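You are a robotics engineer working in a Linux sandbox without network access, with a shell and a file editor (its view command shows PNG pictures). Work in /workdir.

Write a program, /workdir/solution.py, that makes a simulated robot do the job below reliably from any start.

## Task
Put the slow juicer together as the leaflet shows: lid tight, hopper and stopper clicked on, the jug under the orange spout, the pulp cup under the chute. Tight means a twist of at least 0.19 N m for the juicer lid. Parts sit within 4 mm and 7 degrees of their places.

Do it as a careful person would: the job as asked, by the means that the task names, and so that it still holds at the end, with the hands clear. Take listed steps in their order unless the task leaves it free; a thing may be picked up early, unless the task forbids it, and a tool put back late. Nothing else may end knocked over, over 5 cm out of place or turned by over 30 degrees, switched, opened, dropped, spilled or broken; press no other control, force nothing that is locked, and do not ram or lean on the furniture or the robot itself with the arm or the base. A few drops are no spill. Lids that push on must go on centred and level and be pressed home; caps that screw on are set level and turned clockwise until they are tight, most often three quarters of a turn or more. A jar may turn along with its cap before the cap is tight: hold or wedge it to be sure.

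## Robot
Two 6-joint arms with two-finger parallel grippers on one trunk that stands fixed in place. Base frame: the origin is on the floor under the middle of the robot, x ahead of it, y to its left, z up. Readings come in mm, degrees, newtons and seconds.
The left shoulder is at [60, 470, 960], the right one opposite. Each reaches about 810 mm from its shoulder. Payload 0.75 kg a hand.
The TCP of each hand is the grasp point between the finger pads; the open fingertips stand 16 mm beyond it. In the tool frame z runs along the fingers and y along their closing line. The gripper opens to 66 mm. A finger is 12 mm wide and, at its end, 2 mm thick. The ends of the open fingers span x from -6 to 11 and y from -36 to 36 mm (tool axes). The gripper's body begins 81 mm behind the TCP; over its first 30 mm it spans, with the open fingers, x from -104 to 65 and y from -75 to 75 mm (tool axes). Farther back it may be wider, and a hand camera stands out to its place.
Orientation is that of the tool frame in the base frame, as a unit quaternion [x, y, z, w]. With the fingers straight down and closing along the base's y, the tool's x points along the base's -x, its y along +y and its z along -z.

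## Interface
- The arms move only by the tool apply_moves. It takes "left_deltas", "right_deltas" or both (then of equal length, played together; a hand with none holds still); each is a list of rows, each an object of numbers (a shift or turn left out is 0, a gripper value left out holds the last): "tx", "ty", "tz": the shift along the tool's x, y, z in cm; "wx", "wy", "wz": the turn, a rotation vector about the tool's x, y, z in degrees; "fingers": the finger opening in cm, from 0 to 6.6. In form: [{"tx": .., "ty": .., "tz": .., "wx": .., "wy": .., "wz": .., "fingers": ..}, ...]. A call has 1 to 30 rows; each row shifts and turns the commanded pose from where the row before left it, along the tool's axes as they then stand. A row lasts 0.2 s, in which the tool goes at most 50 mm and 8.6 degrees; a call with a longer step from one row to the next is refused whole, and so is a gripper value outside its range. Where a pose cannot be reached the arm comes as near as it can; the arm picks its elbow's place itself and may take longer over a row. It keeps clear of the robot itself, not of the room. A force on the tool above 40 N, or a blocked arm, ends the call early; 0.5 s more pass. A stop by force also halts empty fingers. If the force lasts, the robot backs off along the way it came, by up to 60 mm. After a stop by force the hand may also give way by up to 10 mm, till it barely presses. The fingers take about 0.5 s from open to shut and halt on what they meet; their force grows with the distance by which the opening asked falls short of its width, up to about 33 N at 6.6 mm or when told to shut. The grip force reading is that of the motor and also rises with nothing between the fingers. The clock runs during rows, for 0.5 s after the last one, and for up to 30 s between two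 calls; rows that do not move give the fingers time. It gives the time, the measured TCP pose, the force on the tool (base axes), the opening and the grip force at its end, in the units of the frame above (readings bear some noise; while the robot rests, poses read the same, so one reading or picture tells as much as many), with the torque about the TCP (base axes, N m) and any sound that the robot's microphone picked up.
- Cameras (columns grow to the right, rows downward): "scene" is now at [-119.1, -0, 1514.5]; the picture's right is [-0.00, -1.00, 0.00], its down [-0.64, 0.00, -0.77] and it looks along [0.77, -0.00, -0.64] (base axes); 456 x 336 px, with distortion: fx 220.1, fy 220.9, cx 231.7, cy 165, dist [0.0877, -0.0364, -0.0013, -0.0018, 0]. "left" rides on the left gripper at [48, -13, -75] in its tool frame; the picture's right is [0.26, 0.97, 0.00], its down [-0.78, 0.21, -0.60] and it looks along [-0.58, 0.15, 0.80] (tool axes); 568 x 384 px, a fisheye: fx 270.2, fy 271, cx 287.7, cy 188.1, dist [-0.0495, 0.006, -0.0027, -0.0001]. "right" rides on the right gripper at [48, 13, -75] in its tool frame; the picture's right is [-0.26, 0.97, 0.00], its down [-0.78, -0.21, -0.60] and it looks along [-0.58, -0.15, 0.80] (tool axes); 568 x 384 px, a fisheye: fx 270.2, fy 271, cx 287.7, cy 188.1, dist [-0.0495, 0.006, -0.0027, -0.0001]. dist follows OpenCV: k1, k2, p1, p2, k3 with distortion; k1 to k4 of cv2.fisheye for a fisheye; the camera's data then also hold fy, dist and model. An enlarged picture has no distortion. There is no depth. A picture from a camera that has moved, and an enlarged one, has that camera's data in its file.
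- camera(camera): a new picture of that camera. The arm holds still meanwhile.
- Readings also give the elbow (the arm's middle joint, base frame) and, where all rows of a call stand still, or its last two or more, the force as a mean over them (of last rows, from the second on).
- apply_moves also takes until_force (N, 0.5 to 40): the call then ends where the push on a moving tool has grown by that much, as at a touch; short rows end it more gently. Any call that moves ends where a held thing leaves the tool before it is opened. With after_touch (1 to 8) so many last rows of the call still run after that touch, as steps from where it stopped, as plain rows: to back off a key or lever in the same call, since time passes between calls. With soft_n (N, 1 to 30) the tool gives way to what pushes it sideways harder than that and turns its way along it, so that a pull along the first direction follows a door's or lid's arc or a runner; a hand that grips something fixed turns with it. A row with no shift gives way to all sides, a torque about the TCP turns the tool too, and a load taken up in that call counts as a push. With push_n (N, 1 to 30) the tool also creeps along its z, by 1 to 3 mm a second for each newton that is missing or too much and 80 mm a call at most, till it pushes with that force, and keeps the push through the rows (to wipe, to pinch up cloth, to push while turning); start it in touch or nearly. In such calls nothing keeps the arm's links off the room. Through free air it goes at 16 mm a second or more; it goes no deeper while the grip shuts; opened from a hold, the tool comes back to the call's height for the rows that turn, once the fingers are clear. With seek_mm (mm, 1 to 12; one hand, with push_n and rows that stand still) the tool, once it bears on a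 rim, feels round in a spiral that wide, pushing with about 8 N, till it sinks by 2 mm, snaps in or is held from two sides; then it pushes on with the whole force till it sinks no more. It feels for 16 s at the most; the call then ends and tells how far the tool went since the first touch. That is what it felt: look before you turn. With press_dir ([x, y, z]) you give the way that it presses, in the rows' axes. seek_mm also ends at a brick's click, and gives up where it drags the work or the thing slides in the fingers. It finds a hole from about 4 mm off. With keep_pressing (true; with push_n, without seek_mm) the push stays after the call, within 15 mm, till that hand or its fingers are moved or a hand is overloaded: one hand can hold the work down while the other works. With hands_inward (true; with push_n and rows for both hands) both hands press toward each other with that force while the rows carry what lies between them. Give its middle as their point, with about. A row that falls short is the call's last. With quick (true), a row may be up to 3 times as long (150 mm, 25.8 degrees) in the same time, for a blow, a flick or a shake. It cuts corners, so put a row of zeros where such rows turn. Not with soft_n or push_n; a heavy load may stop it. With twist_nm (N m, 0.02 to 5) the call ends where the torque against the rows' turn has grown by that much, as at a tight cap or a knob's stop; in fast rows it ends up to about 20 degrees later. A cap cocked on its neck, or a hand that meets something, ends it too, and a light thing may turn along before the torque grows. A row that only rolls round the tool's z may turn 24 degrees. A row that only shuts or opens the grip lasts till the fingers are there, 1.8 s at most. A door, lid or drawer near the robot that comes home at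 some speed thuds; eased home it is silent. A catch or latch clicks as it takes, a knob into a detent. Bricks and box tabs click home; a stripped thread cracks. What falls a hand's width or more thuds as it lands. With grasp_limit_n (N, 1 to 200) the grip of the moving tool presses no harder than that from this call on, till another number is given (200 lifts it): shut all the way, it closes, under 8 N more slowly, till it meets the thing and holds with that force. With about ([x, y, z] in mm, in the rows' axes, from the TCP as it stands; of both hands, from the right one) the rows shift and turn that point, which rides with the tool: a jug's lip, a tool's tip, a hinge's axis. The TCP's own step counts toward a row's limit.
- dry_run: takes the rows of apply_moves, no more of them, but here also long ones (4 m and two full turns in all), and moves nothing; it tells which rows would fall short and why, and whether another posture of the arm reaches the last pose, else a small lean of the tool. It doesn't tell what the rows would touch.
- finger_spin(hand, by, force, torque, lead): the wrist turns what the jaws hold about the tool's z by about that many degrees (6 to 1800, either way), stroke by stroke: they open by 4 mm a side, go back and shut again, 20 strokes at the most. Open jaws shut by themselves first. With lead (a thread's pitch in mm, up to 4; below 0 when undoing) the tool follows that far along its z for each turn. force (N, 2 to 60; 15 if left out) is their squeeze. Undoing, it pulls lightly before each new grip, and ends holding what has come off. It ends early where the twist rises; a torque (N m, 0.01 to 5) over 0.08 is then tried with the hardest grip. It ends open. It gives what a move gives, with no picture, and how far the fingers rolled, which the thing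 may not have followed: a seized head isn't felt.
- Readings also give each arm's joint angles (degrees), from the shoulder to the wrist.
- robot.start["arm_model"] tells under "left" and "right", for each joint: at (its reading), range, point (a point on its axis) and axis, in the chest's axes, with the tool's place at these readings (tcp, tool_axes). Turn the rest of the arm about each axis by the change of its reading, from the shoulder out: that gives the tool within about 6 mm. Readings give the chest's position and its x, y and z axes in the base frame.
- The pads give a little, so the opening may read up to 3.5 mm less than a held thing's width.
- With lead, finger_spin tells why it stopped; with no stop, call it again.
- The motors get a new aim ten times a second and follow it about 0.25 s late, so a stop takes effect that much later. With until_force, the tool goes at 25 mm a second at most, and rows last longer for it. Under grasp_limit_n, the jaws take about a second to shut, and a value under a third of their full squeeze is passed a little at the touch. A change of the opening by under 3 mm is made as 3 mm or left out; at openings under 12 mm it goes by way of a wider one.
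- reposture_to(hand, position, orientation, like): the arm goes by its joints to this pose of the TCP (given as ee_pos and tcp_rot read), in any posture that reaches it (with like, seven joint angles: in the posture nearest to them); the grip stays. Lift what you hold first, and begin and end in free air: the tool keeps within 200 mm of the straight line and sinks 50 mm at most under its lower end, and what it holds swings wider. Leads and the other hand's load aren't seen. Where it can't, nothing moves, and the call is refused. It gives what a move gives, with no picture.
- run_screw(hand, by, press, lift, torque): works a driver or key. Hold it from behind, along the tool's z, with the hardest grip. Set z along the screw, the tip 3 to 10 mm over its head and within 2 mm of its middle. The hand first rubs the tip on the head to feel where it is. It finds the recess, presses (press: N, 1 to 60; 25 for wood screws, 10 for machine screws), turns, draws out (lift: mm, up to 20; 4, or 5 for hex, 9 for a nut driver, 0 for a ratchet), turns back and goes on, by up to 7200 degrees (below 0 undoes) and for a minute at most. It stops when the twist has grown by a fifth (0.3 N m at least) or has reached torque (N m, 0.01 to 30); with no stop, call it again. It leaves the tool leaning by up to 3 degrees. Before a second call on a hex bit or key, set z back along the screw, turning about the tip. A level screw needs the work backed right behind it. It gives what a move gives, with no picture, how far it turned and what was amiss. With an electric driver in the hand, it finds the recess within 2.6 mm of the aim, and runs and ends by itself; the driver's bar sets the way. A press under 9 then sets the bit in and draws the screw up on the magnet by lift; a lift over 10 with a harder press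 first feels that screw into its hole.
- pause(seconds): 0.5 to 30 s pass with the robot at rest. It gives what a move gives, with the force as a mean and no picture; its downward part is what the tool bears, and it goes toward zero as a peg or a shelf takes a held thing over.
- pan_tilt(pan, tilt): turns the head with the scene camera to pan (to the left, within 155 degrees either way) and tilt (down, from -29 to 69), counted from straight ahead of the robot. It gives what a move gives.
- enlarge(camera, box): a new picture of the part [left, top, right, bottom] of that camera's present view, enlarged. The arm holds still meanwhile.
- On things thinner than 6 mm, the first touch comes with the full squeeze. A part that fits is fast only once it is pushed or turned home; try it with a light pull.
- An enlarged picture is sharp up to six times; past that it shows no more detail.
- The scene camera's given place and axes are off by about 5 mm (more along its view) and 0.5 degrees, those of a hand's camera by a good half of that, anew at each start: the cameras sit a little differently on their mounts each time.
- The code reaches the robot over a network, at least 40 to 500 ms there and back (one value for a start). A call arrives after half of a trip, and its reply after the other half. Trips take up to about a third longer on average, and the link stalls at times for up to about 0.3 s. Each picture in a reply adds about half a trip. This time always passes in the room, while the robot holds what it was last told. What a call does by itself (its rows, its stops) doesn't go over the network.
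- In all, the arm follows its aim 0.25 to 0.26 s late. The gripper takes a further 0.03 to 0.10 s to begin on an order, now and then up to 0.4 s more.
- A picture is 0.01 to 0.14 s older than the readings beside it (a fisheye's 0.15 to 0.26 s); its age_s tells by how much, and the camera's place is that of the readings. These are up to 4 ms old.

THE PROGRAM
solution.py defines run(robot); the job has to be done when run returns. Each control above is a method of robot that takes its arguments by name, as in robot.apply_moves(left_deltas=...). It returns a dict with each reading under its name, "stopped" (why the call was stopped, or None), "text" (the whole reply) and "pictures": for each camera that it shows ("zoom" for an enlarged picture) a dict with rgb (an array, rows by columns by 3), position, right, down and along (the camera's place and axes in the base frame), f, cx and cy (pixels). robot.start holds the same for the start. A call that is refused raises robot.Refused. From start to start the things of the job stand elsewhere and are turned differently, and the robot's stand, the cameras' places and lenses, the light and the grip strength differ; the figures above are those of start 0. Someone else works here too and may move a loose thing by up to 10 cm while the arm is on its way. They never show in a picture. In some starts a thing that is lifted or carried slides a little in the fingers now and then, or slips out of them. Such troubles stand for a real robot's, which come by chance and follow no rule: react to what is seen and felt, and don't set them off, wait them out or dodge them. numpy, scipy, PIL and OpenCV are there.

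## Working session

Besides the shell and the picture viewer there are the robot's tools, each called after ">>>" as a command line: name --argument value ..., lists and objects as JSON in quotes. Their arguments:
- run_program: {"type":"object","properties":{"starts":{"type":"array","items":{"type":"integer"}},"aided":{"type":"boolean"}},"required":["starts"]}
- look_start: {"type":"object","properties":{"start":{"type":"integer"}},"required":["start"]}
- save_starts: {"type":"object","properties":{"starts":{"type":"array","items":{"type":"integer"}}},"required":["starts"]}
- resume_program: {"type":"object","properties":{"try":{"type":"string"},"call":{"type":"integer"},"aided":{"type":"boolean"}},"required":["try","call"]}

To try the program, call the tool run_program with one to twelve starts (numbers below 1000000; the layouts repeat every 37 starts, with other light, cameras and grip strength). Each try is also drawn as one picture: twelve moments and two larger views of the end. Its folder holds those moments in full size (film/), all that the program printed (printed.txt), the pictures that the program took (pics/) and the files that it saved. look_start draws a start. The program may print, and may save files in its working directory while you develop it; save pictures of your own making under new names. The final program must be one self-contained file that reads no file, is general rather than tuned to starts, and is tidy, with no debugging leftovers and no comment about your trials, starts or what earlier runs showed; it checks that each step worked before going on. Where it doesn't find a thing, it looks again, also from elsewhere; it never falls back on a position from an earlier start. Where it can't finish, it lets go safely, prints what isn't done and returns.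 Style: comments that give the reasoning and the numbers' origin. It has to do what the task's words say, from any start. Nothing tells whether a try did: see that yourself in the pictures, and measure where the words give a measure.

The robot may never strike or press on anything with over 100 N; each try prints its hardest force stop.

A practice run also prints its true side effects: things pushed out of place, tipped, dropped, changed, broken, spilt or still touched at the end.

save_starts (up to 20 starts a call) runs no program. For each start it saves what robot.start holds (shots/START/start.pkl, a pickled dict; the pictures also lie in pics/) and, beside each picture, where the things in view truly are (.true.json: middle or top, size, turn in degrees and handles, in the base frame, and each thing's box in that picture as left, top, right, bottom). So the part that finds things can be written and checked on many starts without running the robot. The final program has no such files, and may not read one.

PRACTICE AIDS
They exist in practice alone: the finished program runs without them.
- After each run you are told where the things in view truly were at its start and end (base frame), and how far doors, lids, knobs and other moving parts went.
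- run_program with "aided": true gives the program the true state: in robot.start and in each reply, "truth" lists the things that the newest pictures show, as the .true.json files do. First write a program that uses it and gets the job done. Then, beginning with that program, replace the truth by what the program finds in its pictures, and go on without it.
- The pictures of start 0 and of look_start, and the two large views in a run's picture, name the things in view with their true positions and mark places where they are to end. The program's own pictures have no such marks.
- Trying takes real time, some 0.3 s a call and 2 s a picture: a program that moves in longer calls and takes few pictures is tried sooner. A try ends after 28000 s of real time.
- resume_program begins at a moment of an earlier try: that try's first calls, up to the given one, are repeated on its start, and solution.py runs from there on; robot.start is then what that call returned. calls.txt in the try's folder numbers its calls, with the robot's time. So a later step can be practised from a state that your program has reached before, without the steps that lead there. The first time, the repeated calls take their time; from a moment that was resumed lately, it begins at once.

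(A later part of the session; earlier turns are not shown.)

```bash
cd /workdir; cat src/c_arm.py src/d_eyes.py
```

```text
from src.b_parts import *
# ----------------------------------------------------------------------------
# What is believed. The errors of the arms and the cameras and the places of the
# things share one covariance, so that every picture improves all of them.
# ----------------------------------------------------------------------------

def six(mm, degrees):
    return np.repeat([mm, degrees], 3).astype(float)


class Belief:
    def __init__(self):
        self.x, self.cov = np.zeros(0), np.zeros((0, 0))

    def add(self, sd):
        slot = slice(len(self.x), len(self.x) + len(sd))
        self.x, self.cov = np.pad(self.x, (0, len(sd))), np.pad(self.cov, (0, len(sd)))
        self.loosen(slot, sd)
        return slot

    def loosen(self, slot, sd, keep=1.0):
        """Lets these values drift by sd; only the share `keep` of what was known of them stays."""
        self.x[slot] *= keep
        self.cov[slot] *= keep
        self.cov[:, slot] *= keep
        self.cov[slot, slot] += np.diag(np.square(sd))

    def tell(self, rows, miss, sd):
        """Takes in that rows @ x is `miss` more than believed, give or take sd."""
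        gain = self.cov @ rows.T @ np.linalg.inv(rows @ self.cov @ rows.T + np.diag(np.square(sd)))
        self.x, self.cov = self.x + gain @ miss, self.cov - gain @ rows @ self.cov


class Body:
    """A thing, a finger or a camera. It stands in the room or rides on an arm (its parent)."""

    def __init__(self, belief, name, shape=None):
        self.belief, self.name, self.shape = belief, name, shape
        self.slot = belief.add(np.zeros(6))
        self.parent = self.local = None
        self.support = 0.0  # the share of its edges that the last look at it confirmed

    def put(self, M, sd, parent=None):
        self.parent, self.local = parent, inv(parent.pose) @ M if parent else M
        self.belief.loosen(self.slot, sd, keep=0)

    def shake(self, sd, about):
        """Allows that it has shifted and turned about a point (in its parent's frame) by sd."""
        A = carry(about - self.relative[:3, 3]) * sd
        self.belief.cov[self.slot, self.slot] += A @ A.T

    @property
    def known(self):
        return self.local is not None

    @property
    def relative(self):
        return nudged(self.local, self.belief.x[self.slot])

    @property
    def pose(self):
        return self.parent.pose @ self.relative if self.parent else self.relative

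    def motion(self):
        """How the believed values move this body: 6 rows, a twist about the origin."""
        rows = self.parent.motion() if self.parent else np.zeros((6, len(self.belief.x)))
        R = self.parent.pose[:3, :3] if self.parent else np.eye(3)
        rows[:, self.slot] = carry(self.pose[:3, 3]) @ np.kron(np.eye(2), R)
        return rows


# ----------------------------------------------------------------------------
# The arms. Angles used here: the arm's azimuth, the upper arm from the vertical,
# the elbow from straight, and the wrist's roll, pitch and roll.
# ----------------------------------------------------------------------------

class Trouble(Exception):
    """A step did not go as planned."""


class Arm:
    # Inside the joints' ranges, and away from the straight elbow and wrist, where the arm is hard to steer.
    LOW, HIGH = np.array([-165, -70, 18, -135, 10, -168]), np.array([165, 76, 158, 135, 119, 168])
    # Friction holds each joint this far short of its aim (measured by moving to and fro in small steps).
    DRAG = np.array([0.17, 0.95, 0.45, 0.27, 0.32, 0.22])
    # Play in the gears, which the readings do not show (the scatter left when the hand camera checks them).
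    PLAY = np.array([0.12, 0.15, 0.2, 0.3, 0.3, 0.3])

    def __init__(self, robot, side, belief):
        self.robot, self.side, self.belief = robot, side, belief
        model = robot.start["arm_model"][side]
        joints = np.array([*model["point"], model["tcp"]]) + robot.start["chest position"]
        self.shoulder = joints[1]
        self.links = norm(joints[[3, 5, 7]] - joints[[1, 3, 5]])
        # The true tool is off the read one by an offset in each joint, the play, and a shift and lean of the whole.
        self.offset, self.play = belief.add([1, 1.5, 1.5, 2.5, 3, 2.5]), belief.add(self.PLAY)
        self.stand = belief.add([10, 6, 6, 0.4, 0.7, 0.2])
        self.fingers = {s: Body(belief, "finger", FINGERS[s]) for s in FINGERS}
        self.camera, self.held = Body(belief, side), None
        self.read(robot.start)
        self.aim, self.bias, self.drag = self.q.copy(), np.zeros(6), self.DRAG.copy()
        self.lag_cov = np.array([np.diag([0.3, 0.2 * d]) ** 2 for d in self.DRAG])
        self.camera.parent = self
        self.camera.local = inv(self.tool(self.q)) @ View(robot.start["pictures"][side]).pose
        belief.loosen(self.camera.slot, six(3, 0.3))

    def read(self, reply):
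        R = Rotation.from_quat(reply[self.side + "_tcp_rot"]).as_matrix()
        self.q = self.angles(pose(R, reply[self.side + "_ee_pos"]))[0]
        self.opening = reply[self.side + "_finger_gap"]
        self.force = np.array(reply[self.side + "_wrist_force"])
        for s, finger in self.fingers.items():
            finger.parent, finger.local = self, pose(p=(0, s * self.opening / 2, 0))

    def frames(self, q):
        """The frame after each joint, and the tool's."""
        q, M, out = np.asarray(q, float), pose(p=self.shoulder), []
        for k, (axis, length) in enumerate(zip((2, 1, 1, 2, 1, 2), (0, *self.links[:2], 0, 0, self.links[2]))):
            out.append(M @ hinge(axis, q[..., k]))
            M = out[-1] @ pose(p=length * UP)
        return out + [M]

    def tool(self, q):
        return self.frames(q)[-1]

    def angles(self, H):
        """The angles that put the tool at H (or at a stack of poses), elbow up, and whether it gets there."""
        upper, fore, hand = self.links
        w = H[..., :3, 3] - hand * H[..., :3, 2] - self.shoulder
        cos = (norm(w) ** 2 - upper ** 2 - fore ** 2) / (2 * upper * fore)
        elbow = np.arccos(np.clip(cos, -1, 1))
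        rise = np.arctan2(norm(w[..., :2]), w[..., 2]) - np.arctan2(fore * np.sin(elbow), upper + fore * np.cos(elbow))
        q = np.degrees([np.arctan2(w[..., 1], w[..., 0]), rise, elbow])
        W = hinge(1, -q[1] - q[2]) @ spin(-q[0]) @ H
        wrist = np.degrees([np.arctan2(W[..., 1, 2], W[..., 0, 2]), np.arccos(np.clip(W[..., 2, 2], -1, 1)),
                            np.arctan2(W[..., 2, 1], -W[..., 2, 0])])
        q = np.moveaxis(np.concatenate([q, wrist]), 0, -1)
        return q, np.all((q > self.LOW) & (q < self.HIGH), -1)

    def errors(self):
        x, base = self.belief.x, pose(p=self.shoulder)
        return x[self.offset] + x[self.play], nudged(base, x[self.stand]) @ inv(base)

    def true(self, q):
        """Where the tool is believed to be when the arm reads q."""
        joints, stand = self.errors()
        return stand @ self.tool(q + joints)

    def reading_for(self, H):
        """What the arm has to read for the tool truly to be at H, and whether it gets there."""
        joints, stand = self.errors()
        q = self.angles(inv(stand) @ H)[0]
        return q - joints, np.all((q - joints > self.LOW) & (q - joints < self.HIGH), -1) & (q[..., 2] > 5)

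    @property
    def pose(self):
        return self.true(self.q)

    def jacobian(self):
        """The twist about the origin that one degree of each joint gives."""
        joints, stand = self.errors()
        frames = stand @ np.array(self.frames(self.q + joints)[:6])
        axes = frames[np.arange(6), :3, [2, 1, 1, 2, 1, 2]]
        return np.c_[np.radians(np.cross(frames[:, :3, 3], axes)), axes].T

    def motion(self):
        rows = np.zeros((6, len(self.belief.x)))
        rows[:, self.offset] = rows[:, self.play] = self.jacobian()
        rows[:, self.stand] = carry(self.shoulder)
        return rows

    def lag(self, q, way):
        """Reading less aim for joints that last moved in the given ways. The shoulder sags with the reach."""
        reach = norm(self.tool(q)[:2, 3] - self.shoulder[:2])
        return np.array([0, 0.0011 * reach, 0.05, 0, 0.15, 0]) + self.bias - way * self.drag

    def learn_lag(self, way, moved):
        """After a free move, the joints that were driven tell how they sag and how large their friction is."""
        miss = self.q - self.aim - self.lag(self.q, way)
        for j in np.nonzero(way)[0]:
            row, cov = np.array([1, -way[j]]), self.lag_cov[j] + np.diag([0.1 + 0.004 * moved[j], 0.005]) ** 2
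            gain = cov @ row / (row @ cov @ row + 0.15 ** 2)
            self.bias[j] += gain[0] * miss[j]
            self.drag[j] = np.clip(self.drag[j] + gain[1] * miss[j], 0.6 * self.DRAG[j], 2 * self.DRAG[j])
            self.lag_cov[j] = cov - np.outer(gain, row @ cov)

    def send(self, rows, **options):
        """One call of apply_moves. Tells why it ended early, if it did."""
        before = self.q
        self.reply = self.robot.apply_moves(**{self.side + "_deltas": rows}, **options)
        self.read(self.reply)
        keep = 0.98 * np.exp(-np.abs(self.q - before).max() / 40)
        self.belief.loosen(self.play, self.PLAY * np.sqrt(1 - keep ** 2), keep)
        cut = self.reply["stopped"] or ("out of reach" if "out of reach" in self.reply["text"] else None)
        if cut:  # the robot now aims at the pose that it reads
            self.aim = self.q.copy()
        return cut

    def run(self, path, pace=30, touching=False, **options):
        """Moves so that the arm reads the angles of the path in turn, at `pace` mm a row.

        Every joint is aimed past its goal by its lag. One that has no way to go is left as it sticks.
        """
        aims, last, since, driven = [self.aim], self.q, self.q, np.zeros(6)
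        for goal in path:
            way = np.where(np.abs(goal - since) > 0.08, np.sign(goal - since), 0)
            driven, since = np.where(way != 0, way, driven), np.where(way != 0, goal, since)
            count = int(stride(self.tool(last), self.tool(goal)) / pace) + 1
            for q in np.linspace(last, goal, count + 1)[1:]:
                aims.append(np.where(way != 0, q - self.lag(q, way), aims[-1]))
            last = goal
        poses = [self.tool(aims[0])]
        for a, b in zip(aims, aims[1:]):  # a row may go 50 mm
            poses += list(self.tool(np.linspace(a, b, int(stride(self.tool(a), self.tool(b)) / 44) + 2)[1:]))
        rows = [row_between(A, B) for A, B in zip(poses, poses[1:])] + [{"tx": 0}]  # at rest before a picture
        before, self.aim = self.q, aims[-1].copy()
        for k in range(0, len(rows), 30):
            cut = self.send(rows[k:k + 30], **options)
            if cut:
                return cut
        if not touching:
            self.learn_lag(driven, np.abs(self.q - before))
        return None

    def line(self, *goals, step=12):
        """The readings along straight lines through these true poses."""
        A, path = self.pose, []
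        for B in goals:
            count = int(stride(A, B) / step) + 1
            path += [nudged(A, gap(A, B) * k / count) for k in range(1, count + 1)]
            A = B
        q, fine = self.reading_for(np.array(path))
        if not fine[-1] or np.abs(np.diff(np.vstack([self.q, q]), axis=0)).max() > 40:
            raise Trouble(f"the {self.side} hand cannot reach")
        return q

    def miss(self, H, point):
        """The twist, about a point that rides on the tool, that would take the tool to H."""
        twist = gap(self.pose, H)
        twist[:3] = apply(H, point) - apply(self.pose, point)
        return twist

    def steer(self, H, point, free):
        """The readings for a short step toward H by the free joints alone. The point's place on the level counts most."""
        slack = np.array([0.3, 0.3, 2, 1.5, 1.5, 1.5])
        J = carry(-apply(self.pose, point)) @ self.jacobian()[:, free] / slack[:, None]
        step = np.zeros(6)
        step[free] = np.linalg.solve(J.T @ J + np.eye(len(free)) / 4 ** 2, J.T @ (self.miss(H, point) / slack))
        return self.q + step

    def grip(self, opening, rows=2, **options):
        return self.send([{"fingers": opening / 10}] + [{"tx": 0}] * rows, **options)

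    def limbs(self):
        """Upper arm and forearm, as far as they hide things or are in the way."""
        joints, stand = self.errors()
        frames = self.frames(self.q + joints)
        return Shape(Wire(apply(stand, [frames[k][:3, 3] for k in (1, 2, 4)]), 42))


def stride(A, B):
    """The size of a step in mm; a degree counts 5.5 mm, about as in the limits of a row."""
    twist = gap(A, B)
    return max(norm(twist[:3]), 5.5 * norm(twist[3:]))


def row_between(A, B):
    step = inv(A) @ B
    return dict(zip(("tx", "ty", "tz", "wx", "wy", "wz"), map(float, [*step[:3, 3] / 10, *rotvec(step[:3, :3])])))
from src.c_arm import *
# ----------------------------------------------------------------------------
# Looking: the believed edges of everything in view are drawn onto the picture's.
# ----------------------------------------------------------------------------

def visible_edges(view, shape, M, screens=(), spacing=4.5):
    """Points and across-directions (in the shape's frame) of the edges that the view should show of a shape at M."""
    eye, middle = view.pose[:3, 3], apply(M, shape.middle)
    local_eye, scale = apply(inv(M), eye), view.lens["f"] / max(norm(middle - eye), 60)
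    none = np.zeros((0, 3)), np.zeros((0, 3))
    off_axis = np.arccos(np.clip(unit(middle - eye) @ view.pose[:3, 2], -1, 1))
    if off_axis - np.arcsin(min(1, shape.reach / norm(middle - eye))) > view.half_angle:
        return none
    X, N, outline, which = shape.edges(local_eye, np.clip(spacing / scale, 1, 9))
    keep = np.nonzero(view.shows(view.project(apply(M, X))))[0]
    keep = keep[~shape.hides((X + 0.3 * N * outline[:, None])[keep], local_eye, which=which[keep])]
    for screen, S, grow in screens:
        if len(keep):
            keep = keep[~screen.hides(apply(inv(S) @ M, X[keep]), apply(inv(S), eye), grow)]
    return (X[keep], N[keep]) if len(keep) > 5 else none


def pixel_rates(view, X, about):
    """Pixels of the points X, and how a twist about a point moves them: (6, n, 2)."""
    uv = view.project(X)
    steps = [np.eye(3)[k] + 0 * X for k in range(3)] + [np.radians(np.cross(np.eye(3)[k], X - about)) for k in range(3)]
    return uv, np.array([view.project(X + step) - uv for step in steps])


class Eyes:
    def __init__(self, robot, belief, arms, things):
        self.robot, self.belief, self.arms, self.things = robot, belief, arms, things
        self.head = Body(belief, "scene")
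        self.wide = {arm.side: View(robot.start["pictures"][arm.side]) for arm in arms}
        for arm in arms:
            self.wide[arm.side].mount(arm.camera, self.wide[arm.side].pose)
        self.dice = np.random.default_rng(0)

    def aim_head(self, tilt):
        self.robot.pan_tilt(pan=0, tilt=tilt)
        self.head.put(self.picture(self.head).pose, six(9, 0.6))

    def picture(self, camera):
        view = View(self.robot.camera(camera=camera.name)["pictures"][camera.name])
        self.wide[camera.name] = view.mount(camera, view.pose)
        return view

    def zoom(self, camera, point, field):
        """An enlarged picture, about `field` mm wide round a point."""
        wide, arm = self.wide[camera.name], camera.parent
        wide.follow()
        width = np.clip(field * wide.lens["f"] / norm(point - wide.pose[:3, 3]), wide.size[0] / 6, wide.size[0] / 2)
        half = width / 2 * (np.ones(2) if arm else wide.size / wide.size[0])
        uv = np.clip(wide.project(point), half, wide.size - half)
        reply = self.robot.enlarge(camera=camera.name, box=[float(b) for b in (*(uv - half), *(uv + half))])
        return View(reply["pictures"]["zoom"]).mount(camera, arm.tool(arm.q) @ camera.local if arm else camera.local)

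    def screens(self, view, but=None):
        """All that may hide something in this view, each with the margin that its edges are given."""
        out = [(b.shape, b.pose, -0.4 if b.name == "board" else 1.5) for b in self.things.values() if b.known and b is not but]
        for arm in self.arms:
            out += [(f.shape, f.pose, 1.5) for f in arm.fingers.values() if f is not but]
            if view.camera is not arm.camera:
                out += [(HAND, arm.pose, 3), (arm.limbs(), np.eye(4), 5)]
        return out

    def sights(self, views):
        out = []
        for view in views:
            view.follow()
            for body in [f for arm in self.arms for f in arm.fingers.values()] + [b for b in self.things.values() if b.known]:
                # Only the wedge of a finger is modelled closely enough to measure by, and not at an enlarged close-up.
                if body.name == "finger" and body.parent is view.camera.parent and "dist" not in view.lens:
                    continue
                X, N = visible_edges(view, body.shape, body.pose, self.screens(view, body))
                keep = X[:, 2] > -30 if body.name == "finger" else slice(None)
                if len(X[keep]):
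                    out.append((view, body, X[keep], N[keep]))
        return out

    def leeway(self, group):
        """How far these sights of one view may be off together: rows and spread of their twist, and the sd in pixels."""
        view, lead = max(group, key=lambda s: len(s[2]))[:2]
        view.follow()
        about = apply(lead.pose, lead.shape.middle)
        rows = carry(-about) @ (lead.motion() - view.camera.motion())
        value, axes = np.linalg.eigh(rows @ self.belief.cov @ rows.T)
        spread = axes * np.sqrt(np.maximum(value, 0))
        X = np.vstack([apply(b.pose, X) for _, b, X, _ in group])
        N = np.vstack([N @ b.pose[:3, :3].T for _, b, _, N in group])
        X, N = X[::len(X) // 350 + 1], N[::len(X) // 350 + 1]
        d = view.across(X, N)[1]
        sd = np.median(norm(np.einsum("knc,nc,kj->nj", pixel_rates(view, X, about)[1], d, spread)))
        return X, d, about, rows, spread, sd

    def home_in(self, view, sights):
        """Tries guesses drawn from the belief, so that the fine fit starts within a few pixels of the edges.

        Things that can only be off together are tried together, and those with the most edges first.
        """
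        mine, variance = sorted((s for s in sights if s[0] is view), key=lambda s: -len(s[2])), np.diag(self.belief.cov)
        own = [s for s in mine if s[1].name == "finger" and s[1].parent is view.camera.parent]
        hands = [[s for s in mine if s[1].parent is arm] for arm in self.arms if arm is not view.camera.parent]
        firm = [s for s in mine if s[1].parent not in self.arms and np.all(variance[s[1].slot][:5] < [150, 150, 150, 1, 1])]
        for group in [own, firm, *hands] + [[s] for s in mine if s[1].name != "finger"]:
            points = sum(len(s[2]) for s in group)
            if points < 25:
                continue
            X, d, about, rows, spread, sd = self.leeway(group)
            if sd < 2.5 or (group is not own and points < 8 * sd and all(s[1].name == "finger" for s in group)):
                continue
            centre = np.zeros(6)
            for count, share in ((int(np.clip(100 * sd ** 2, 1000, 6000)), 1.4), (600, 0.3), (300, 0.1)):
                twist = spread @ centre
                uv, rates = pixel_rates(view, about + twist[:3] + (X - about) @ rot(twist[3:]).T, about + twist[:3])
                draws = np.vstack([np.zeros(6), share * self.dice.standard_normal((count, 6))])
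                shifts = ((draws @ spread.T) @ rates.reshape(6, -1)).reshape(len(draws), -1, 2)
                score = view.agreement(uv + shifts, d, 4 if sd * share > 4 else 2)
                centre = centre + draws[np.argmax(score - 0.004 * norm(centre + draws) ** 2)]
            self.belief.tell(rows, spread @ centre, six(0.7, 0.3))

    def register(self, *views):
        """Updates the belief by these pictures. Tells, for each thing they should show, how many edge points it had."""
        belief = self.belief
        prior, cov = belief.x.copy(), belief.cov.copy()
        sights = self.sights(views)
        for view in views:
            self.home_in(view, sights)
        vague = {sight[:2] for sight in sights if self.leeway([sight])[-1] > 4}
        belief.cov, doubted = cov, set()
        for reach in (8, 6, 5, 4, 3, 3, 2.5):
            if reach in (8, 4):
                sights = [sight for sight in self.sights(views) if sight[:2] not in vague]
            H, g, hits = np.zeros(cov.shape), np.zeros(len(cov)), {}
            for view, body, X, N in sights:
                view.follow()
                M = body.pose
                about = apply(M, X.mean(0))
                info, pull, hit = edge_pull(view, apply(M, X), N @ M[:3, :3].T, about, reach)
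                hits.setdefault(body, []).append(hit)
                if body not in doubted:
                    # However many points agree, the shapes and the lens are only this good.
                    slop = six(1.5, 0.3) if body.name == "board" else six(0.15, 0.15)
                    damp = np.linalg.inv(np.eye(6) + info @ np.diag(slop ** 2))
                    rows = carry(-about) @ (body.motion() - view.camera.motion())
                    H, g = H + rows.T @ damp @ info @ rows, g + rows.T @ damp @ pull
            hits = {body: np.concatenate(h) for body, h in hits.items()}
            if reach <= 4:
                doubted = {body for body, h in hits.items() if h.mean() < FAINT}
            inverse = np.linalg.inv(np.eye(len(cov)) + H @ cov)
            belief.x = prior + cov @ inverse @ (g + H @ (belief.x - prior))
        belief.cov = (cov @ inverse + (cov @ inverse).T) / 2
        for body, h in hits.items():
            body.support = h.mean()
        return {body: len(h) for body, h in hits.items()}


FAINT = 0.25  # a thing with fewer of its edges confirmed is not where it is believed to be


def edge_pull(view, X, N, about, reach):
    """Normal equations for the twist about a point that lays these edges on the picture's, and which are met."""
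    miss, scale, sure = view.match(X, N, reach)
    weight = sure / (1 + (miss * scale / (0.35 * reach)) ** 2) ** 2 / ((0.7 / scale) ** 2 + 0.2 ** 2) / 3
    J = np.c_[N, np.radians(np.cross(X - about, N))]
    return J.T @ (J * weight[:, None]), J.T @ (weight * miss), sure * (np.abs(miss) < 0.3 + 1 / scale)
```

```bash
cd /workdir; cat src/e_plan.py src/f_moves.py harness.py exp.py solution.py dbg.py lst.py
```

```text
from src.d_eyes import *
# ----------------------------------------------------------------------------
# Planning: clearance, ways through the air, and how to take and set down a part.
# ----------------------------------------------------------------------------

PAD = np.array([2.0, 0, 10])  # the middle of the fingers' contact, in the tool frame
TURNS = np.arange(0, 360, 15)


def hand_points(opening):
    return np.vstack([HAND.skin(14)] + [FINGERS[s].skin(5) + (0, s * opening / 2, 0) for s in FINGERS])


def strain(q):
    """How awkward a posture is: a stretched elbow jerks, and joints near their ends leave no room to correct."""
    over = np.maximum(np.array([-140, -50, 50, -40, 35, -140]) - q, 0) + np.maximum(q - [140, 65, 140, 40, 105, 140], 0)
    return np.sum((over / [15, 10, 16, 45, 15, 18]) ** 2, -1) + (q[..., 3] / 70) ** 2


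@dataclass
class Transfer:
    """One way to take a part and set it down."""

    arm: Arm
    grasp: np.ndarray   # the tool in the part's frame
    turn: float         # by how much the part ends turned about its axis from the goal's pose
    cost: float


class Planner:
    def __init__(self, arms, things):
        self.arms, self.things = arms, things

    def obstacles(self, arm, skip=()):
        out = [(b.shape, b.pose) for b in self.things.values() if b.known and b.parent is not arm and b.name not in skip]
        for other in self.arms:
            if other is not arm:
                out += [(HAND, other.pose), (other.limbs(), np.eye(4))] + [(f.shape, f.pose) for f in other.fingers.values()]
        return out + [(LEAFLET, self.things["board"].pose)]

    def room(self, P, obstacles, most=40):
        """The least distance of each set of points (sets, n, 3) from the table and the obstacles, up to `most`."""
        least = np.minimum(P[..., 2] - self.things["board"].pose[2, 3], most)
        for shape, M in obstacles:
            Q = apply(inv(M), P.reshape(-1, 3)).reshape(P.shape)
            near = np.all((Q > shape.box[0] - most) & (Q < shape.box[1] + most), -1)
            if near.any():
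                least[near] = np.minimum(least[near], shape.dist(Q[near]))
        return least.min(-1)

    def clearance(self, arm, q, points, obstacles):
        """The same for the forearm and for points that ride on the tool, at each of a stack of readings."""
        frames = arm.frames(q)
        forearm = apply(frames[2], np.linspace(0, arm.links[1], 8)[:, None] * UP)
        return np.minimum(self.room(apply(arm.true(q), points), obstacles), self.room(forearm, obstacles, 85) - 45)

    def route(self, arm, goal):
        """A way to the readings `goal`: up, across and down, as low as keeps 25 mm from everything."""
        points, obstacles = hand_points(arm.opening)[::2], self.obstacles(arm)
        if arm.held:
            points = np.vstack([points, apply(arm.held.relative, arm.held.shape.skin(9))])
        ends = self.clearance(arm, np.array([arm.q, goal]), points, obstacles)

        def raised(q, mm):
            H = arm.true(q)
            straight, fine = arm.reading_for(shifted(H, mm * UP))
            swing = np.degrees(mm / max(norm(H[:2, 3] - arm.shoulder[:2]), 250))
            return straight if fine and straight[2] > 30 else np.clip(q + [0, -swing, 0, 0, swing, 0], arm.LOW, arm.HIGH)

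        best, lifts = None, (0, 30, 60, 100, 150, 210)
        for a, b in sorted(itertools.product(lifts, lifts), key=sum):
            if best and best[0] < 0.25 * (a + b):
                break
            corners = [arm.q, raised(arm.q, a / 2), raised(arm.q, a), raised(goal, b), raised(goal, b / 2), goal]
            q = np.vstack([np.linspace(u, v, int(stride(arm.tool(u), arm.tool(v)) / 18) + 2)[1:]
                           for u, v in zip(corners, corners[1:])])
            place = arm.tool(np.vstack([arm.q, q]))[:, :3, 3]
            gone = np.cumsum(norm(np.diff(place, axis=0)))
            wanted = np.minimum(np.minimum(ends[0] + 0.2 * gone, ends[1] + 0.2 * (gone[-1] - gone)), 25)
            free = self.clearance(arm, q, points, obstacles)
            cost = 0.25 * (a + b) + 12 * np.maximum(wanted - free, 0).max()
            if np.all(free > 0.5 * wanted - 2) and (best is None or cost < best[0]):
                best = cost, corners[1:]
        if best is None:
            raise Trouble(f"no free way for the {arm.side} hand")
        return best[1]

    @staticmethod
    def holds(part):
        """Tool poses in the part's frame (variant, turn round its axis), and what speaks against each variant.

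        The fingers close across the wall or the axis; the hand may pitch about that line. Pitched forward, its
        camera looks in under the part and the arm reaches farther.
        """
        pitches = np.arange(-70, 71, 10) if part.radius else np.arange(-100, 101, 10)
        variants = [(side, pitch) for side in ((1, -1) if part.radius else (1,)) for pitch in pitches]
        poses = [pose(p=(0, side * part.radius, part.height)) @ hinge(0, -side * part.taper) @ hinge(1, 180 - pitch)
                 @ pose(p=-PAD) for side, pitch in variants]
        return spin(TURNS) @ np.array(poses)[:, None], np.array([((pitch - 20) / 30) ** 2 for _, pitch in variants])

    @staticmethod
    def way_in(M):
        """A standing or leaning part is come at along its axis, a lying one from above."""
        return M[:3, 2] if lean(M) < 40 else UP

    def transfer(self, arm, name, start, goal, seated, wish=None):
        """The best way for this arm to bring a part from the pose start to the pose goal, or None.

        A round part may be turned freely on the way, and so may any that is not to be seated.
        """
        part, shape = PARTS[name], SHAPES[name]
        holds, awkward = self.holds(part)
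        (drop, lead), others = (part.drop, part.lead) if seated else (0, 0), self.obstacles(arm, skip=[name])
        readings, costs = [], []
        for M, rises in ((start, (0, 12, 30, 55)), (goal, np.linspace(drop, lead + 15, 4))):
            q, fine = arm.reading_for(np.array([shifted(M @ holds, r * self.way_in(M)) for r in rises]))
            readings.append(q)
            costs.append(np.where(fine.all(0), (strain(q[0]) + strain(q[-1])) / 2, np.inf))
        turned = wrap(TURNS[None] - TURNS[:, None], part.period or 1)
        keyed = np.where(turned == 0, 0, np.inf) if seated else np.zeros(turned.shape)
        total = awkward[:, None, None] + costs[0][:, :, None] + costs[1][:, None, :] + keyed
        if wish:
            total += wish(holds)[:, :, None]
        total += (np.abs(readings[0][0][:, :, None, 5] - readings[1][0][:, None, :, 5]) / 150) ** 2
        hands = hand_points(min(part.width + 24, 66)), hand_points(part.width + 10)

        @functools.cache
        def tightness(end, variant, turn):
            """The cost of want of room at one end."""
            if shape.dist(apply(holds[variant, turn], hands[0])).min() < 2:
                return np.inf
            free = self.clearance(arm, readings[end][:, variant, turn], hands[end], others).min()
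            return np.inf if free < 0.5 else 0 if end and drop else (max(10 - free, 0) / 4) ** 2

        best = None
        for k in np.argsort(total, axis=None):
            variant, a, b = np.unravel_index(k, total.shape)
            cost, bound = total[variant, a, b], best.cost if best else 1e3
            if cost >= bound:
                break
            if cost + tightness(0, variant, a) < bound:
                cost += tightness(0, variant, a) + tightness(1, variant, b)
                if cost < bound:
                    best = Transfer(arm, holds[variant, a], TURNS[b] - TURNS[a], cost)
        return best

    def stroke(self, arm):
        """The best way for this arm to turn the lid: its cost, the hold, and the turns between which it can swing."""
        lid, (holds, _) = self.things["lid"].pose, self.holds(PARTS["lid"])
        points, others, best = hand_points(66), self.obstacles(arm, skip=["lid"]), (np.inf, None, None)
        for hold in holds[10:17]:  # pitched by 0 to 60 degrees
            q, fine = arm.reading_for(lid @ hold)
            cost = np.where(fine & (self.clearance(arm, q, points, others) > 6), strain(q), np.inf)
            for first, count in itertools.product(range(len(TURNS)), range(4, 12)):
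                k = (first - np.arange(count + 1)) % len(TURNS)
                if np.abs(np.diff(q[k], axis=0)).max() < 40:
                    option = cost[k].max() + 30 / count, hold[first], TURNS[count]
                    best = min(best, option, key=lambda o: o[0])
        return best
from src.e_plan import *
# ----------------------------------------------------------------------------
# Handling
# ----------------------------------------------------------------------------

class Hands:
    def __init__(self, robot):
        self.robot, self.belief = robot, Belief()
        self.arms = [Arm(robot, side, self.belief) for side in ("left", "right")]
        self.things = {name: Body(self.belief, name, shape) for name, shape in SHAPES.items()}
        self.eyes = Eyes(robot, self.belief, self.arms, self.things)
        self.planner = Planner(self.arms, self.things)

    def home(self, arm):
        """The readings at which an arm is out of the way and its camera has the juicer in view from the side."""
        side = np.sign(arm.shoulder[1])
        return arm.angles(pose(p=(310, 500 * side, 1060)) @ spin(-88 * side) @ hinge(1, 142))[0]

    def move(self, arm, path, pace=30, **options):
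        cut = arm.run(path, pace, **options)
        if cut:
            raise Trouble(f"the {arm.side} arm was stopped: {cut}")

    def travel(self, arm, H):
        goal, fine = arm.reading_for(H)
        if not fine:
            raise Trouble(f"the {arm.side} hand cannot reach")
        self.move(arm, self.planner.route(arm, goal), 25 if arm.held else 40)

    def rest(self, arm):
        if np.abs(arm.q - self.home(arm)).max() > 3:
            self.move(arm, self.planner.route(arm, self.home(arm)), 40)

    def look(self, arm, point, aside=False):
        """Looks at a place with the hand's camera and the head's and, if asked, with the idle hand's from the side."""
        if arm.held:
            arm.held.shake(six(0.3, 0.4), PAD)
        views = [self.eyes.picture(arm.camera), self.eyes.zoom(self.eyes.head, point, 260)]
        views += [self.eyes.zoom(other.camera, point, 260) for other in self.arms if aside and other is not arm]
        return self.eyes.register(*views)

    def trim(self, arm, H, point, within, **options):
        """Brings a point that rides on the tool over its place. Shoulder and elbow jerk, so they are left as they stick."""
        for _ in range(4):
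            if norm(arm.miss(H, point)[:2]) < within:
                break
            self.move(arm, [arm.steer(H, point, [0, 3, 4, 5])], 8, **options)
"""Practice only: call counting, checkpoints, overlays, truth."""
import sys, io, os
sys.path.insert(0,'/workdir')
from dbg import *
import src.b_parts as BP
KEYS={**{id(s):('S',n) for n,s in BP.SHAPES.items()},**{id(s):('F',n) for n,s in BP.FINGERS.items()}}
STD=('t:','chest','head','left joints','right joints')+tuple(h+'_'+k for h in('left','right') for k in('ee_pos','tcp_rot','wrist_force','mean force','torque','finger_gap','finger_force','joint angles','elbow'))
class Tap:
    def __init__(s,robot,n=0):
        s.robot,s.n,s.start,s.Refused=robot,n,robot.start,robot.Refused
        s.truth=truths(robot.start.get('truth')); s.last=robot.start; s.verbose=False; s.log=[]
    def __getattr__(s,name):
        def call(**kw):
            s.n+=1; r=getattr(s.robot,name)(**kw)
            s.truth.update(truths(r.get('truth')))
            if 't' in r and 'left_ee_pos' in r: s.last=r
            extra=[l for l in r['text'].split('\n') if l and not l.startswith(STD)]
            if name not in('camera','enlarge') and (extra or r['stopped']): print(f'   [{s.n}] {name}',r['stopped'],extra)
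            return r
        return call
def save(job,tag):
    class P(pickle.Pickler):
        def persistent_id(s,o):
            if o is job.robot: return ('R',0)
            return KEYS.get(id(o))
    with open(f'ck_{tag}.pkl','wb') as f: pickle.dump(job.robot.n,f); P(f).dump(job)
    print(f'== checkpoint {tag} at call {job.robot.n} t={job.robot.last.get("t")}')
def keep(job,views):
    class P(pickle.Pickler):
        def persistent_id(s,o):
            if o is job.robot: return ('R',0)
            if isinstance(o,View): 
                return ('V',o.lens,o.pose,o.on_camera,o.camera.name if o.camera else None) if o in views else ('V',{**o.lens,'rgb':np.zeros_like(o.lens['rgb'][...,:1],shape=(1,1,3)),'size':o.size},o.pose,o.on_camera,o.camera.name if o.camera else None)
            return KEYS.get(id(o))
    with open(f'look{job.robot.n:04d}.pkl','wb') as f: P(f).dump((job,views,job.robot.truth))
def fetch(path):
    made=[]
    class U(pickle.Unpickler):
        def persistent_load(s,k):
            if k[0]=='V':
                v=View(k[1]); v.pose,v.on_camera=k[2],k[3]; v.size=k[1].get('size',v.size); made.append((v,k[4])); return v
            return None if k[0]=='R' else (BP.SHAPES if k[0]=='S' else BP.FINGERS)[k[1]]
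    job,views,truth=U(open(path,'rb')).load()
    cams={'scene':job.eyes.head,**{a.side:a.camera for a in job.arms}}
    for v,c in made: v.camera=cams.get(c)
    class R: pass
    job.robot=R(); job.robot.truth=truth
    return job,views
def load(robot,path):
    with open(path,'rb') as f:
        tap=Tap(robot,pickle.load(f))
        class U(pickle.Unpickler):
            def persistent_load(s,k): return tap if k[0]=='R' else (BP.SHAPES if k[0]=='S' else BP.FINGERS)[k[1]]
        return U(f).load()
def spy(job):
    "save an overlay of every registration"
    import src.d_eyes as DE
    if hasattr(DE.Eyes,'plain'): return
    DE.Eyes.plain=DE.Eyes.register
    def register(self,*views,**kw):
        if os.environ.get('KEEP','1')=='1': keep(job,views)
        out=self.plain(*views,**kw)
        ims=[overlay(self,v,1.0) for v in views]
        mont(ims,f'v{self.robot.n:04d}.jpg',min(len(ims),3))
        return out
    DE.Eyes.register=register
def from_truth(job):
    T=job.robot.truth
    for n,b in job.things.items():
        if n in T: b.put(truepose(T[n]),[.7,.7,.2,.1,.1,.5] if n in('motor','board') else [2,2,.3,.3,.3,2])
def err(job,n):
    b=job.things[n]; t=job.robot.truth.get(n)
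    if t is None: return ''
    M=b.pose; c=apply(M,b.shape.middle*[0,0,1]+{'jug':(-16,0,0),'bowl':(0,-6,0)}.get(n,(0,0,0)))
    return f'{n}: est-true {(c-t["centre"]).round(1)} lean {lean(M):.1f}/{t["tilt"]} yaw {yaw(M):.1f}/{wrap(t["yaw"]+90):.0f} foot {M[2,3]:.1f}/{t["foot_top_z"][0]} sup {b.support:.2f}'
def state(a): return f'gap {a.opening} grip {a.reply[a.side+"_finger_force"]} F {a.force} q {a.q.round(1)}'

def watch_runs():
    "log every arm.run for the friction statistics"
    import src.c_arm as CA
    if hasattr(CA.Arm,'plain'): return
    CA.Arm.plain=CA.Arm.run
    def run(self,path,*a,**k):
        q0,w0=self.q.copy(),self.aim.copy(); out=self.plain(path,*a,**k)
        with open('runs.txt','a') as f: print(self.robot.n,self.side,int(k.get('touching',False)),*np.r_[q0,w0,path[-1],self.q,self.bias,self.drag].round(3),file=f)
        return out
    CA.Arm.run=run
watch_runs()
def watch_sends():
    import src.c_arm as CA
    if hasattr(CA.Arm,'plainsend'): return
    CA.Arm.plainsend=CA.Arm.send
    def send(self,rows,**k):
        out=self.plainsend(rows,**k)
        with open('sends.txt','a') as f: print(self.robot.n,int(self.side=='left'),int(self.held is not None),len(rows),*np.r_[self.aim,self.q,self.force,self.reply[self.side+'_torque']].round(3),file=f)
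        return out
    CA.Arm.send=send
watch_sends()
from harness import *
from src.f_moves import *
def slip(J,t,name):
    G=inv(J.things[name].relative); return f'slip {(apply(G,PAD)-apply(t.grasp,PAD)).round(1)} {rotvec(t.grasp[:3,:3].T@G[:3,:3]).round(1)}'
def plan(J,name,sides=('left','right')):
    part=PARTS[name]
    ts=[J.planner.transfer(a,name,J.things[name].pose,J.things[part.base].pose@pose(p=part.seat),True) for a in J.arms if a.side in sides]
    t=min([t for t in ts if t],key=lambda t:t.cost); print(name,t.arm.side,t.cost,t.turn); return t
def pick(J,t,name,**kw):
    arm,body,part=t.arm,J.things[name],PARTS[name]
    at=lambda h: shifted(body.pose@t.grasp,h*J.planner.way_in(body.pose))
    for o in J.arms:
        if o is not arm and not kw.get('stay'): J.rest(o)
    arm.grip(min(part.width+24,66))
    J.travel(arm,at(50))
    for h in (18,0):
        J.look(arm,apply(body.pose,body.shape.middle)); print('  ',J.robot.n,err(J,name))
        J.move(arm,arm.line(at(h)),12); print('   miss',arm.miss(at(h),PAD))
    J.trim(arm,at(0),PAD,0.8); print('   trimmed',arm.miss(at(0),PAD))
    arm.grip(0,4); print('   shut',state(arm))
    body.put(body.pose,six(0,0),arm); arm.held=body; body.shake(six(1,2),PAD)
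    J.move(arm,arm.line(shifted(arm.pose,45*UP)),10); body.shake(six(1,3),PAD)
    J.look(arm,apply(body.pose,body.shape.middle)); print('  ',J.robot.n,err(J,name),slip(J,t,name),state(arm))
def hover(J,t,name):
    arm,body,part=t.arm,J.things[name],PARTS[name]; base=J.things[part.base]
    goal=lambda: base.pose@pose(p=part.seat)@spin(t.turn)
    at=lambda h: goal()@pose(p=h*UP)@inv(body.relative)
    foot=lambda: body.relative[:3,3]
    J.travel(arm,at(part.lead+28)); body.shake(six(1,2),PAD)
    J.look(arm,body.pose[:3,3],True); print('  ',J.robot.n,err(J,name),slip(J,t,name))
    h=part.lead+7
    J.move(arm,arm.line(at(h)),10); print('   miss',arm.miss(at(h),foot()))
    for k in range(2):
        J.look(arm,body.pose[:3,3],True); print('  ',J.robot.n,err(J,name),slip(J,t,name),arm.miss(at(h),foot()))
        J.trim(arm,at(h),foot(),0.35); print('   trimmed',J.robot.n,arm.miss(at(h),foot()))
def tools(J,t,name):
    arm,body,part=t.arm,J.things[name],PARTS[name]; base=J.things[part.base]
    goal=lambda: base.pose@pose(p=part.seat)@spin(t.turn)
    at=lambda h: goal()@pose(p=h*UP)@inv(body.relative)
    foot=lambda: body.relative[:3,3]
    return arm,body,base,goal,at,foot
def tr(J,*names):
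    return ' | '.join(f"{n} {t['centre']} tilt {t['tilt']} yaw {wrap(t['yaw']+90):.0f} z {t['foot_top_z']}" for n in names for t in [J.robot.truth[n]])
TIP=np.array([3.6,0,16.])
def finger_at(arm,p,pitch,turn=0):
    az=np.degrees(np.arctan2(*(p-arm.shoulder)[1::-1]))+turn
    return pose(p=p)@spin(az)@hinge(1,180-pitch)@pose(p=-TIP)
def down(arm): return [float(v) for v in -arm.pose[2,:3]]
def steady(J,arm,name,wish):
    body,part=J.things[name],PARTS[name]
    t=J.planner.transfer(arm,name,body.pose,body.pose,False,wish); print('steady',t.cost,apply(t.grasp,PAD))
    at=lambda h: shifted(body.pose@t.grasp,h*UP)
    arm.grip(part.width+24); J.travel(arm,at(45))
    for h in (18,0):
        J.look(arm,apply(body.pose,body.shape.middle)); print('  ',J.robot.n,err(J,name))
        J.move(arm,arm.line(at(h)),12); print('   miss',arm.miss(at(h),PAD))
    J.trim(arm,at(0),PAD,0.5); print('   trimmed',arm.miss(at(0),PAD))
    arm.grip(0,4); print('   shut',state(arm))
import sys; sys.path.insert(0,'/workdir')
from exp import *
def run(robot):
    J=load(robot,'/workdir/runs/016_start1/ck_end.pkl'); spy(J)
    for a in J.arms: a.bias=np.zeros(6); a.drag=a.DRAG.copy(); a.grip(66)
    L,R=J.arms; J.rest(R); lid=J.things['lid']
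    cost,hold,span=J.planner.stroke(L); print(cost,span,hold)
    axis=lambda: pose(p=lid.pose[:3,3])@spin(yaw(lid0))
    lid0=lid.pose
    at=lambda th,h=0: shifted(axis()@spin(-th)@hold,h*UP)
    J.travel(L,at(0,50)); J.look(L,lid.pose[:3,3],True); print(err(J,'lid'))
    J.move(L,L.line(at(0)),12); J.look(L,lid.pose[:3,3],True); print(err(J,'lid')); J.trim(L,at(0),PAD,.8); print(L.miss(at(0),PAD))
    J.hold,J.span,J.lid0=hold,span,lid0
    save(J,'around')
    for k in range(5):
        L.grip(0,6,grasp_limit_n=12); print('shut',state(L))
        for th in np.arange(30,span+1,30):
            J.move(L,L.line(at(th-15),at(th)),20,touching=True)
            T=np.array(L.reply['left_torque']); F=L.force
            robot_=J.robot.enlarge(camera='scene',box=[170.,80.,250.,140.])
            print('  ',J.robot.n,th,L.miss(at(th),PAD),F,T,'Tz %.2f'%(T[2]+np.cross(L.pose[:3,3]-lid.pose[:3,3],F)[2]/1000),tr(J,'lid','bowl','motor'))
        L.grip(66,3,grasp_limit_n=200)
        J.move(L,L.line(*[at(th) for th in np.arange(th-15,-1,-15)]),30); J.look(L,lid.pose[:3,3],True); print(err(J,'lid'));  J.trim(L,at(0),PAD,.8)
        save(J,f's{k}')
from src.d_eyes import *
import pickle,time
from mont import mont
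np.set_printoptions(precision=2,suppress=True,linewidth=200)
def truepose(t):
    n=t['name'].split()[-1]
    M=pose(rot([0,0,t['yaw']+90]),t['centre'])
    M=M@pose(p=(*dict(jug=(16,0),bowl=(0,6)).get(n,(0,0)),0)); M[2,3]=t['foot_top_z'][0]
    return M
def truths(T): return {t['name'].split()[-1]:t for t in T or [] if 'foot_top_z' in t}
def overlay(eyes,view,scale=1.5,flip=None,gamma=0.75):
    rgb=(255*(view.lens['rgb']/255.)**gamma).astype(np.uint8)
    im=cv2.resize(np.ascontiguousarray(rgb[:,:,::-1]),None,fx=scale,fy=scale,interpolation=cv2.INTER_CUBIC)
    for v,b,X,N in eyes.sights([view]):
        M=b.pose; X=apply(M,X); hit=edge_pull(view,X,N@M[:3,:3].T,X[0],2.5)[2]
        for (u,w),h in zip((view.project(X)+0.5)*scale-0.5,hit):
            cv2.circle(im,(int(round(u*16)),int(round(w*16))),15,(0,255,0) if h>0.3 else (0,0,255),-1,cv2.LINE_AA,4)
    return im[::-1,::-1].copy() if (view.camera.name!='scene' if flip is None else flip) else im
import json,glob,pickle,sys
def truth(s):
    T={}
    for c in ['scene','left','right']:
        for t in json.load(open(f'shots/{s}/pics/000_{c}.true.json'))['things']: T[t['name']]=t
    return T
if __name__=='__main__':
  for s in map(int,sys.argv[1:]):
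    T=truth(s)
    m=T['juicer motor']['centre']
    print(s, 'motor',m, '; '.join(f"{n.split()[-1]} {int(t['centre'][0]-m[0])},{int(t['centre'][1]-m[1])},{int(t['foot_top_z'][0])} y{int(t['yaw'])}" + (f" TILT{t['tilt']}" if t['tilt'] else '') if 'foot_top_z' in t else str(t) for n,t in sorted(T.items(), key=lambda x:x[0].split()[-1]) if 'motor' not in n))
```

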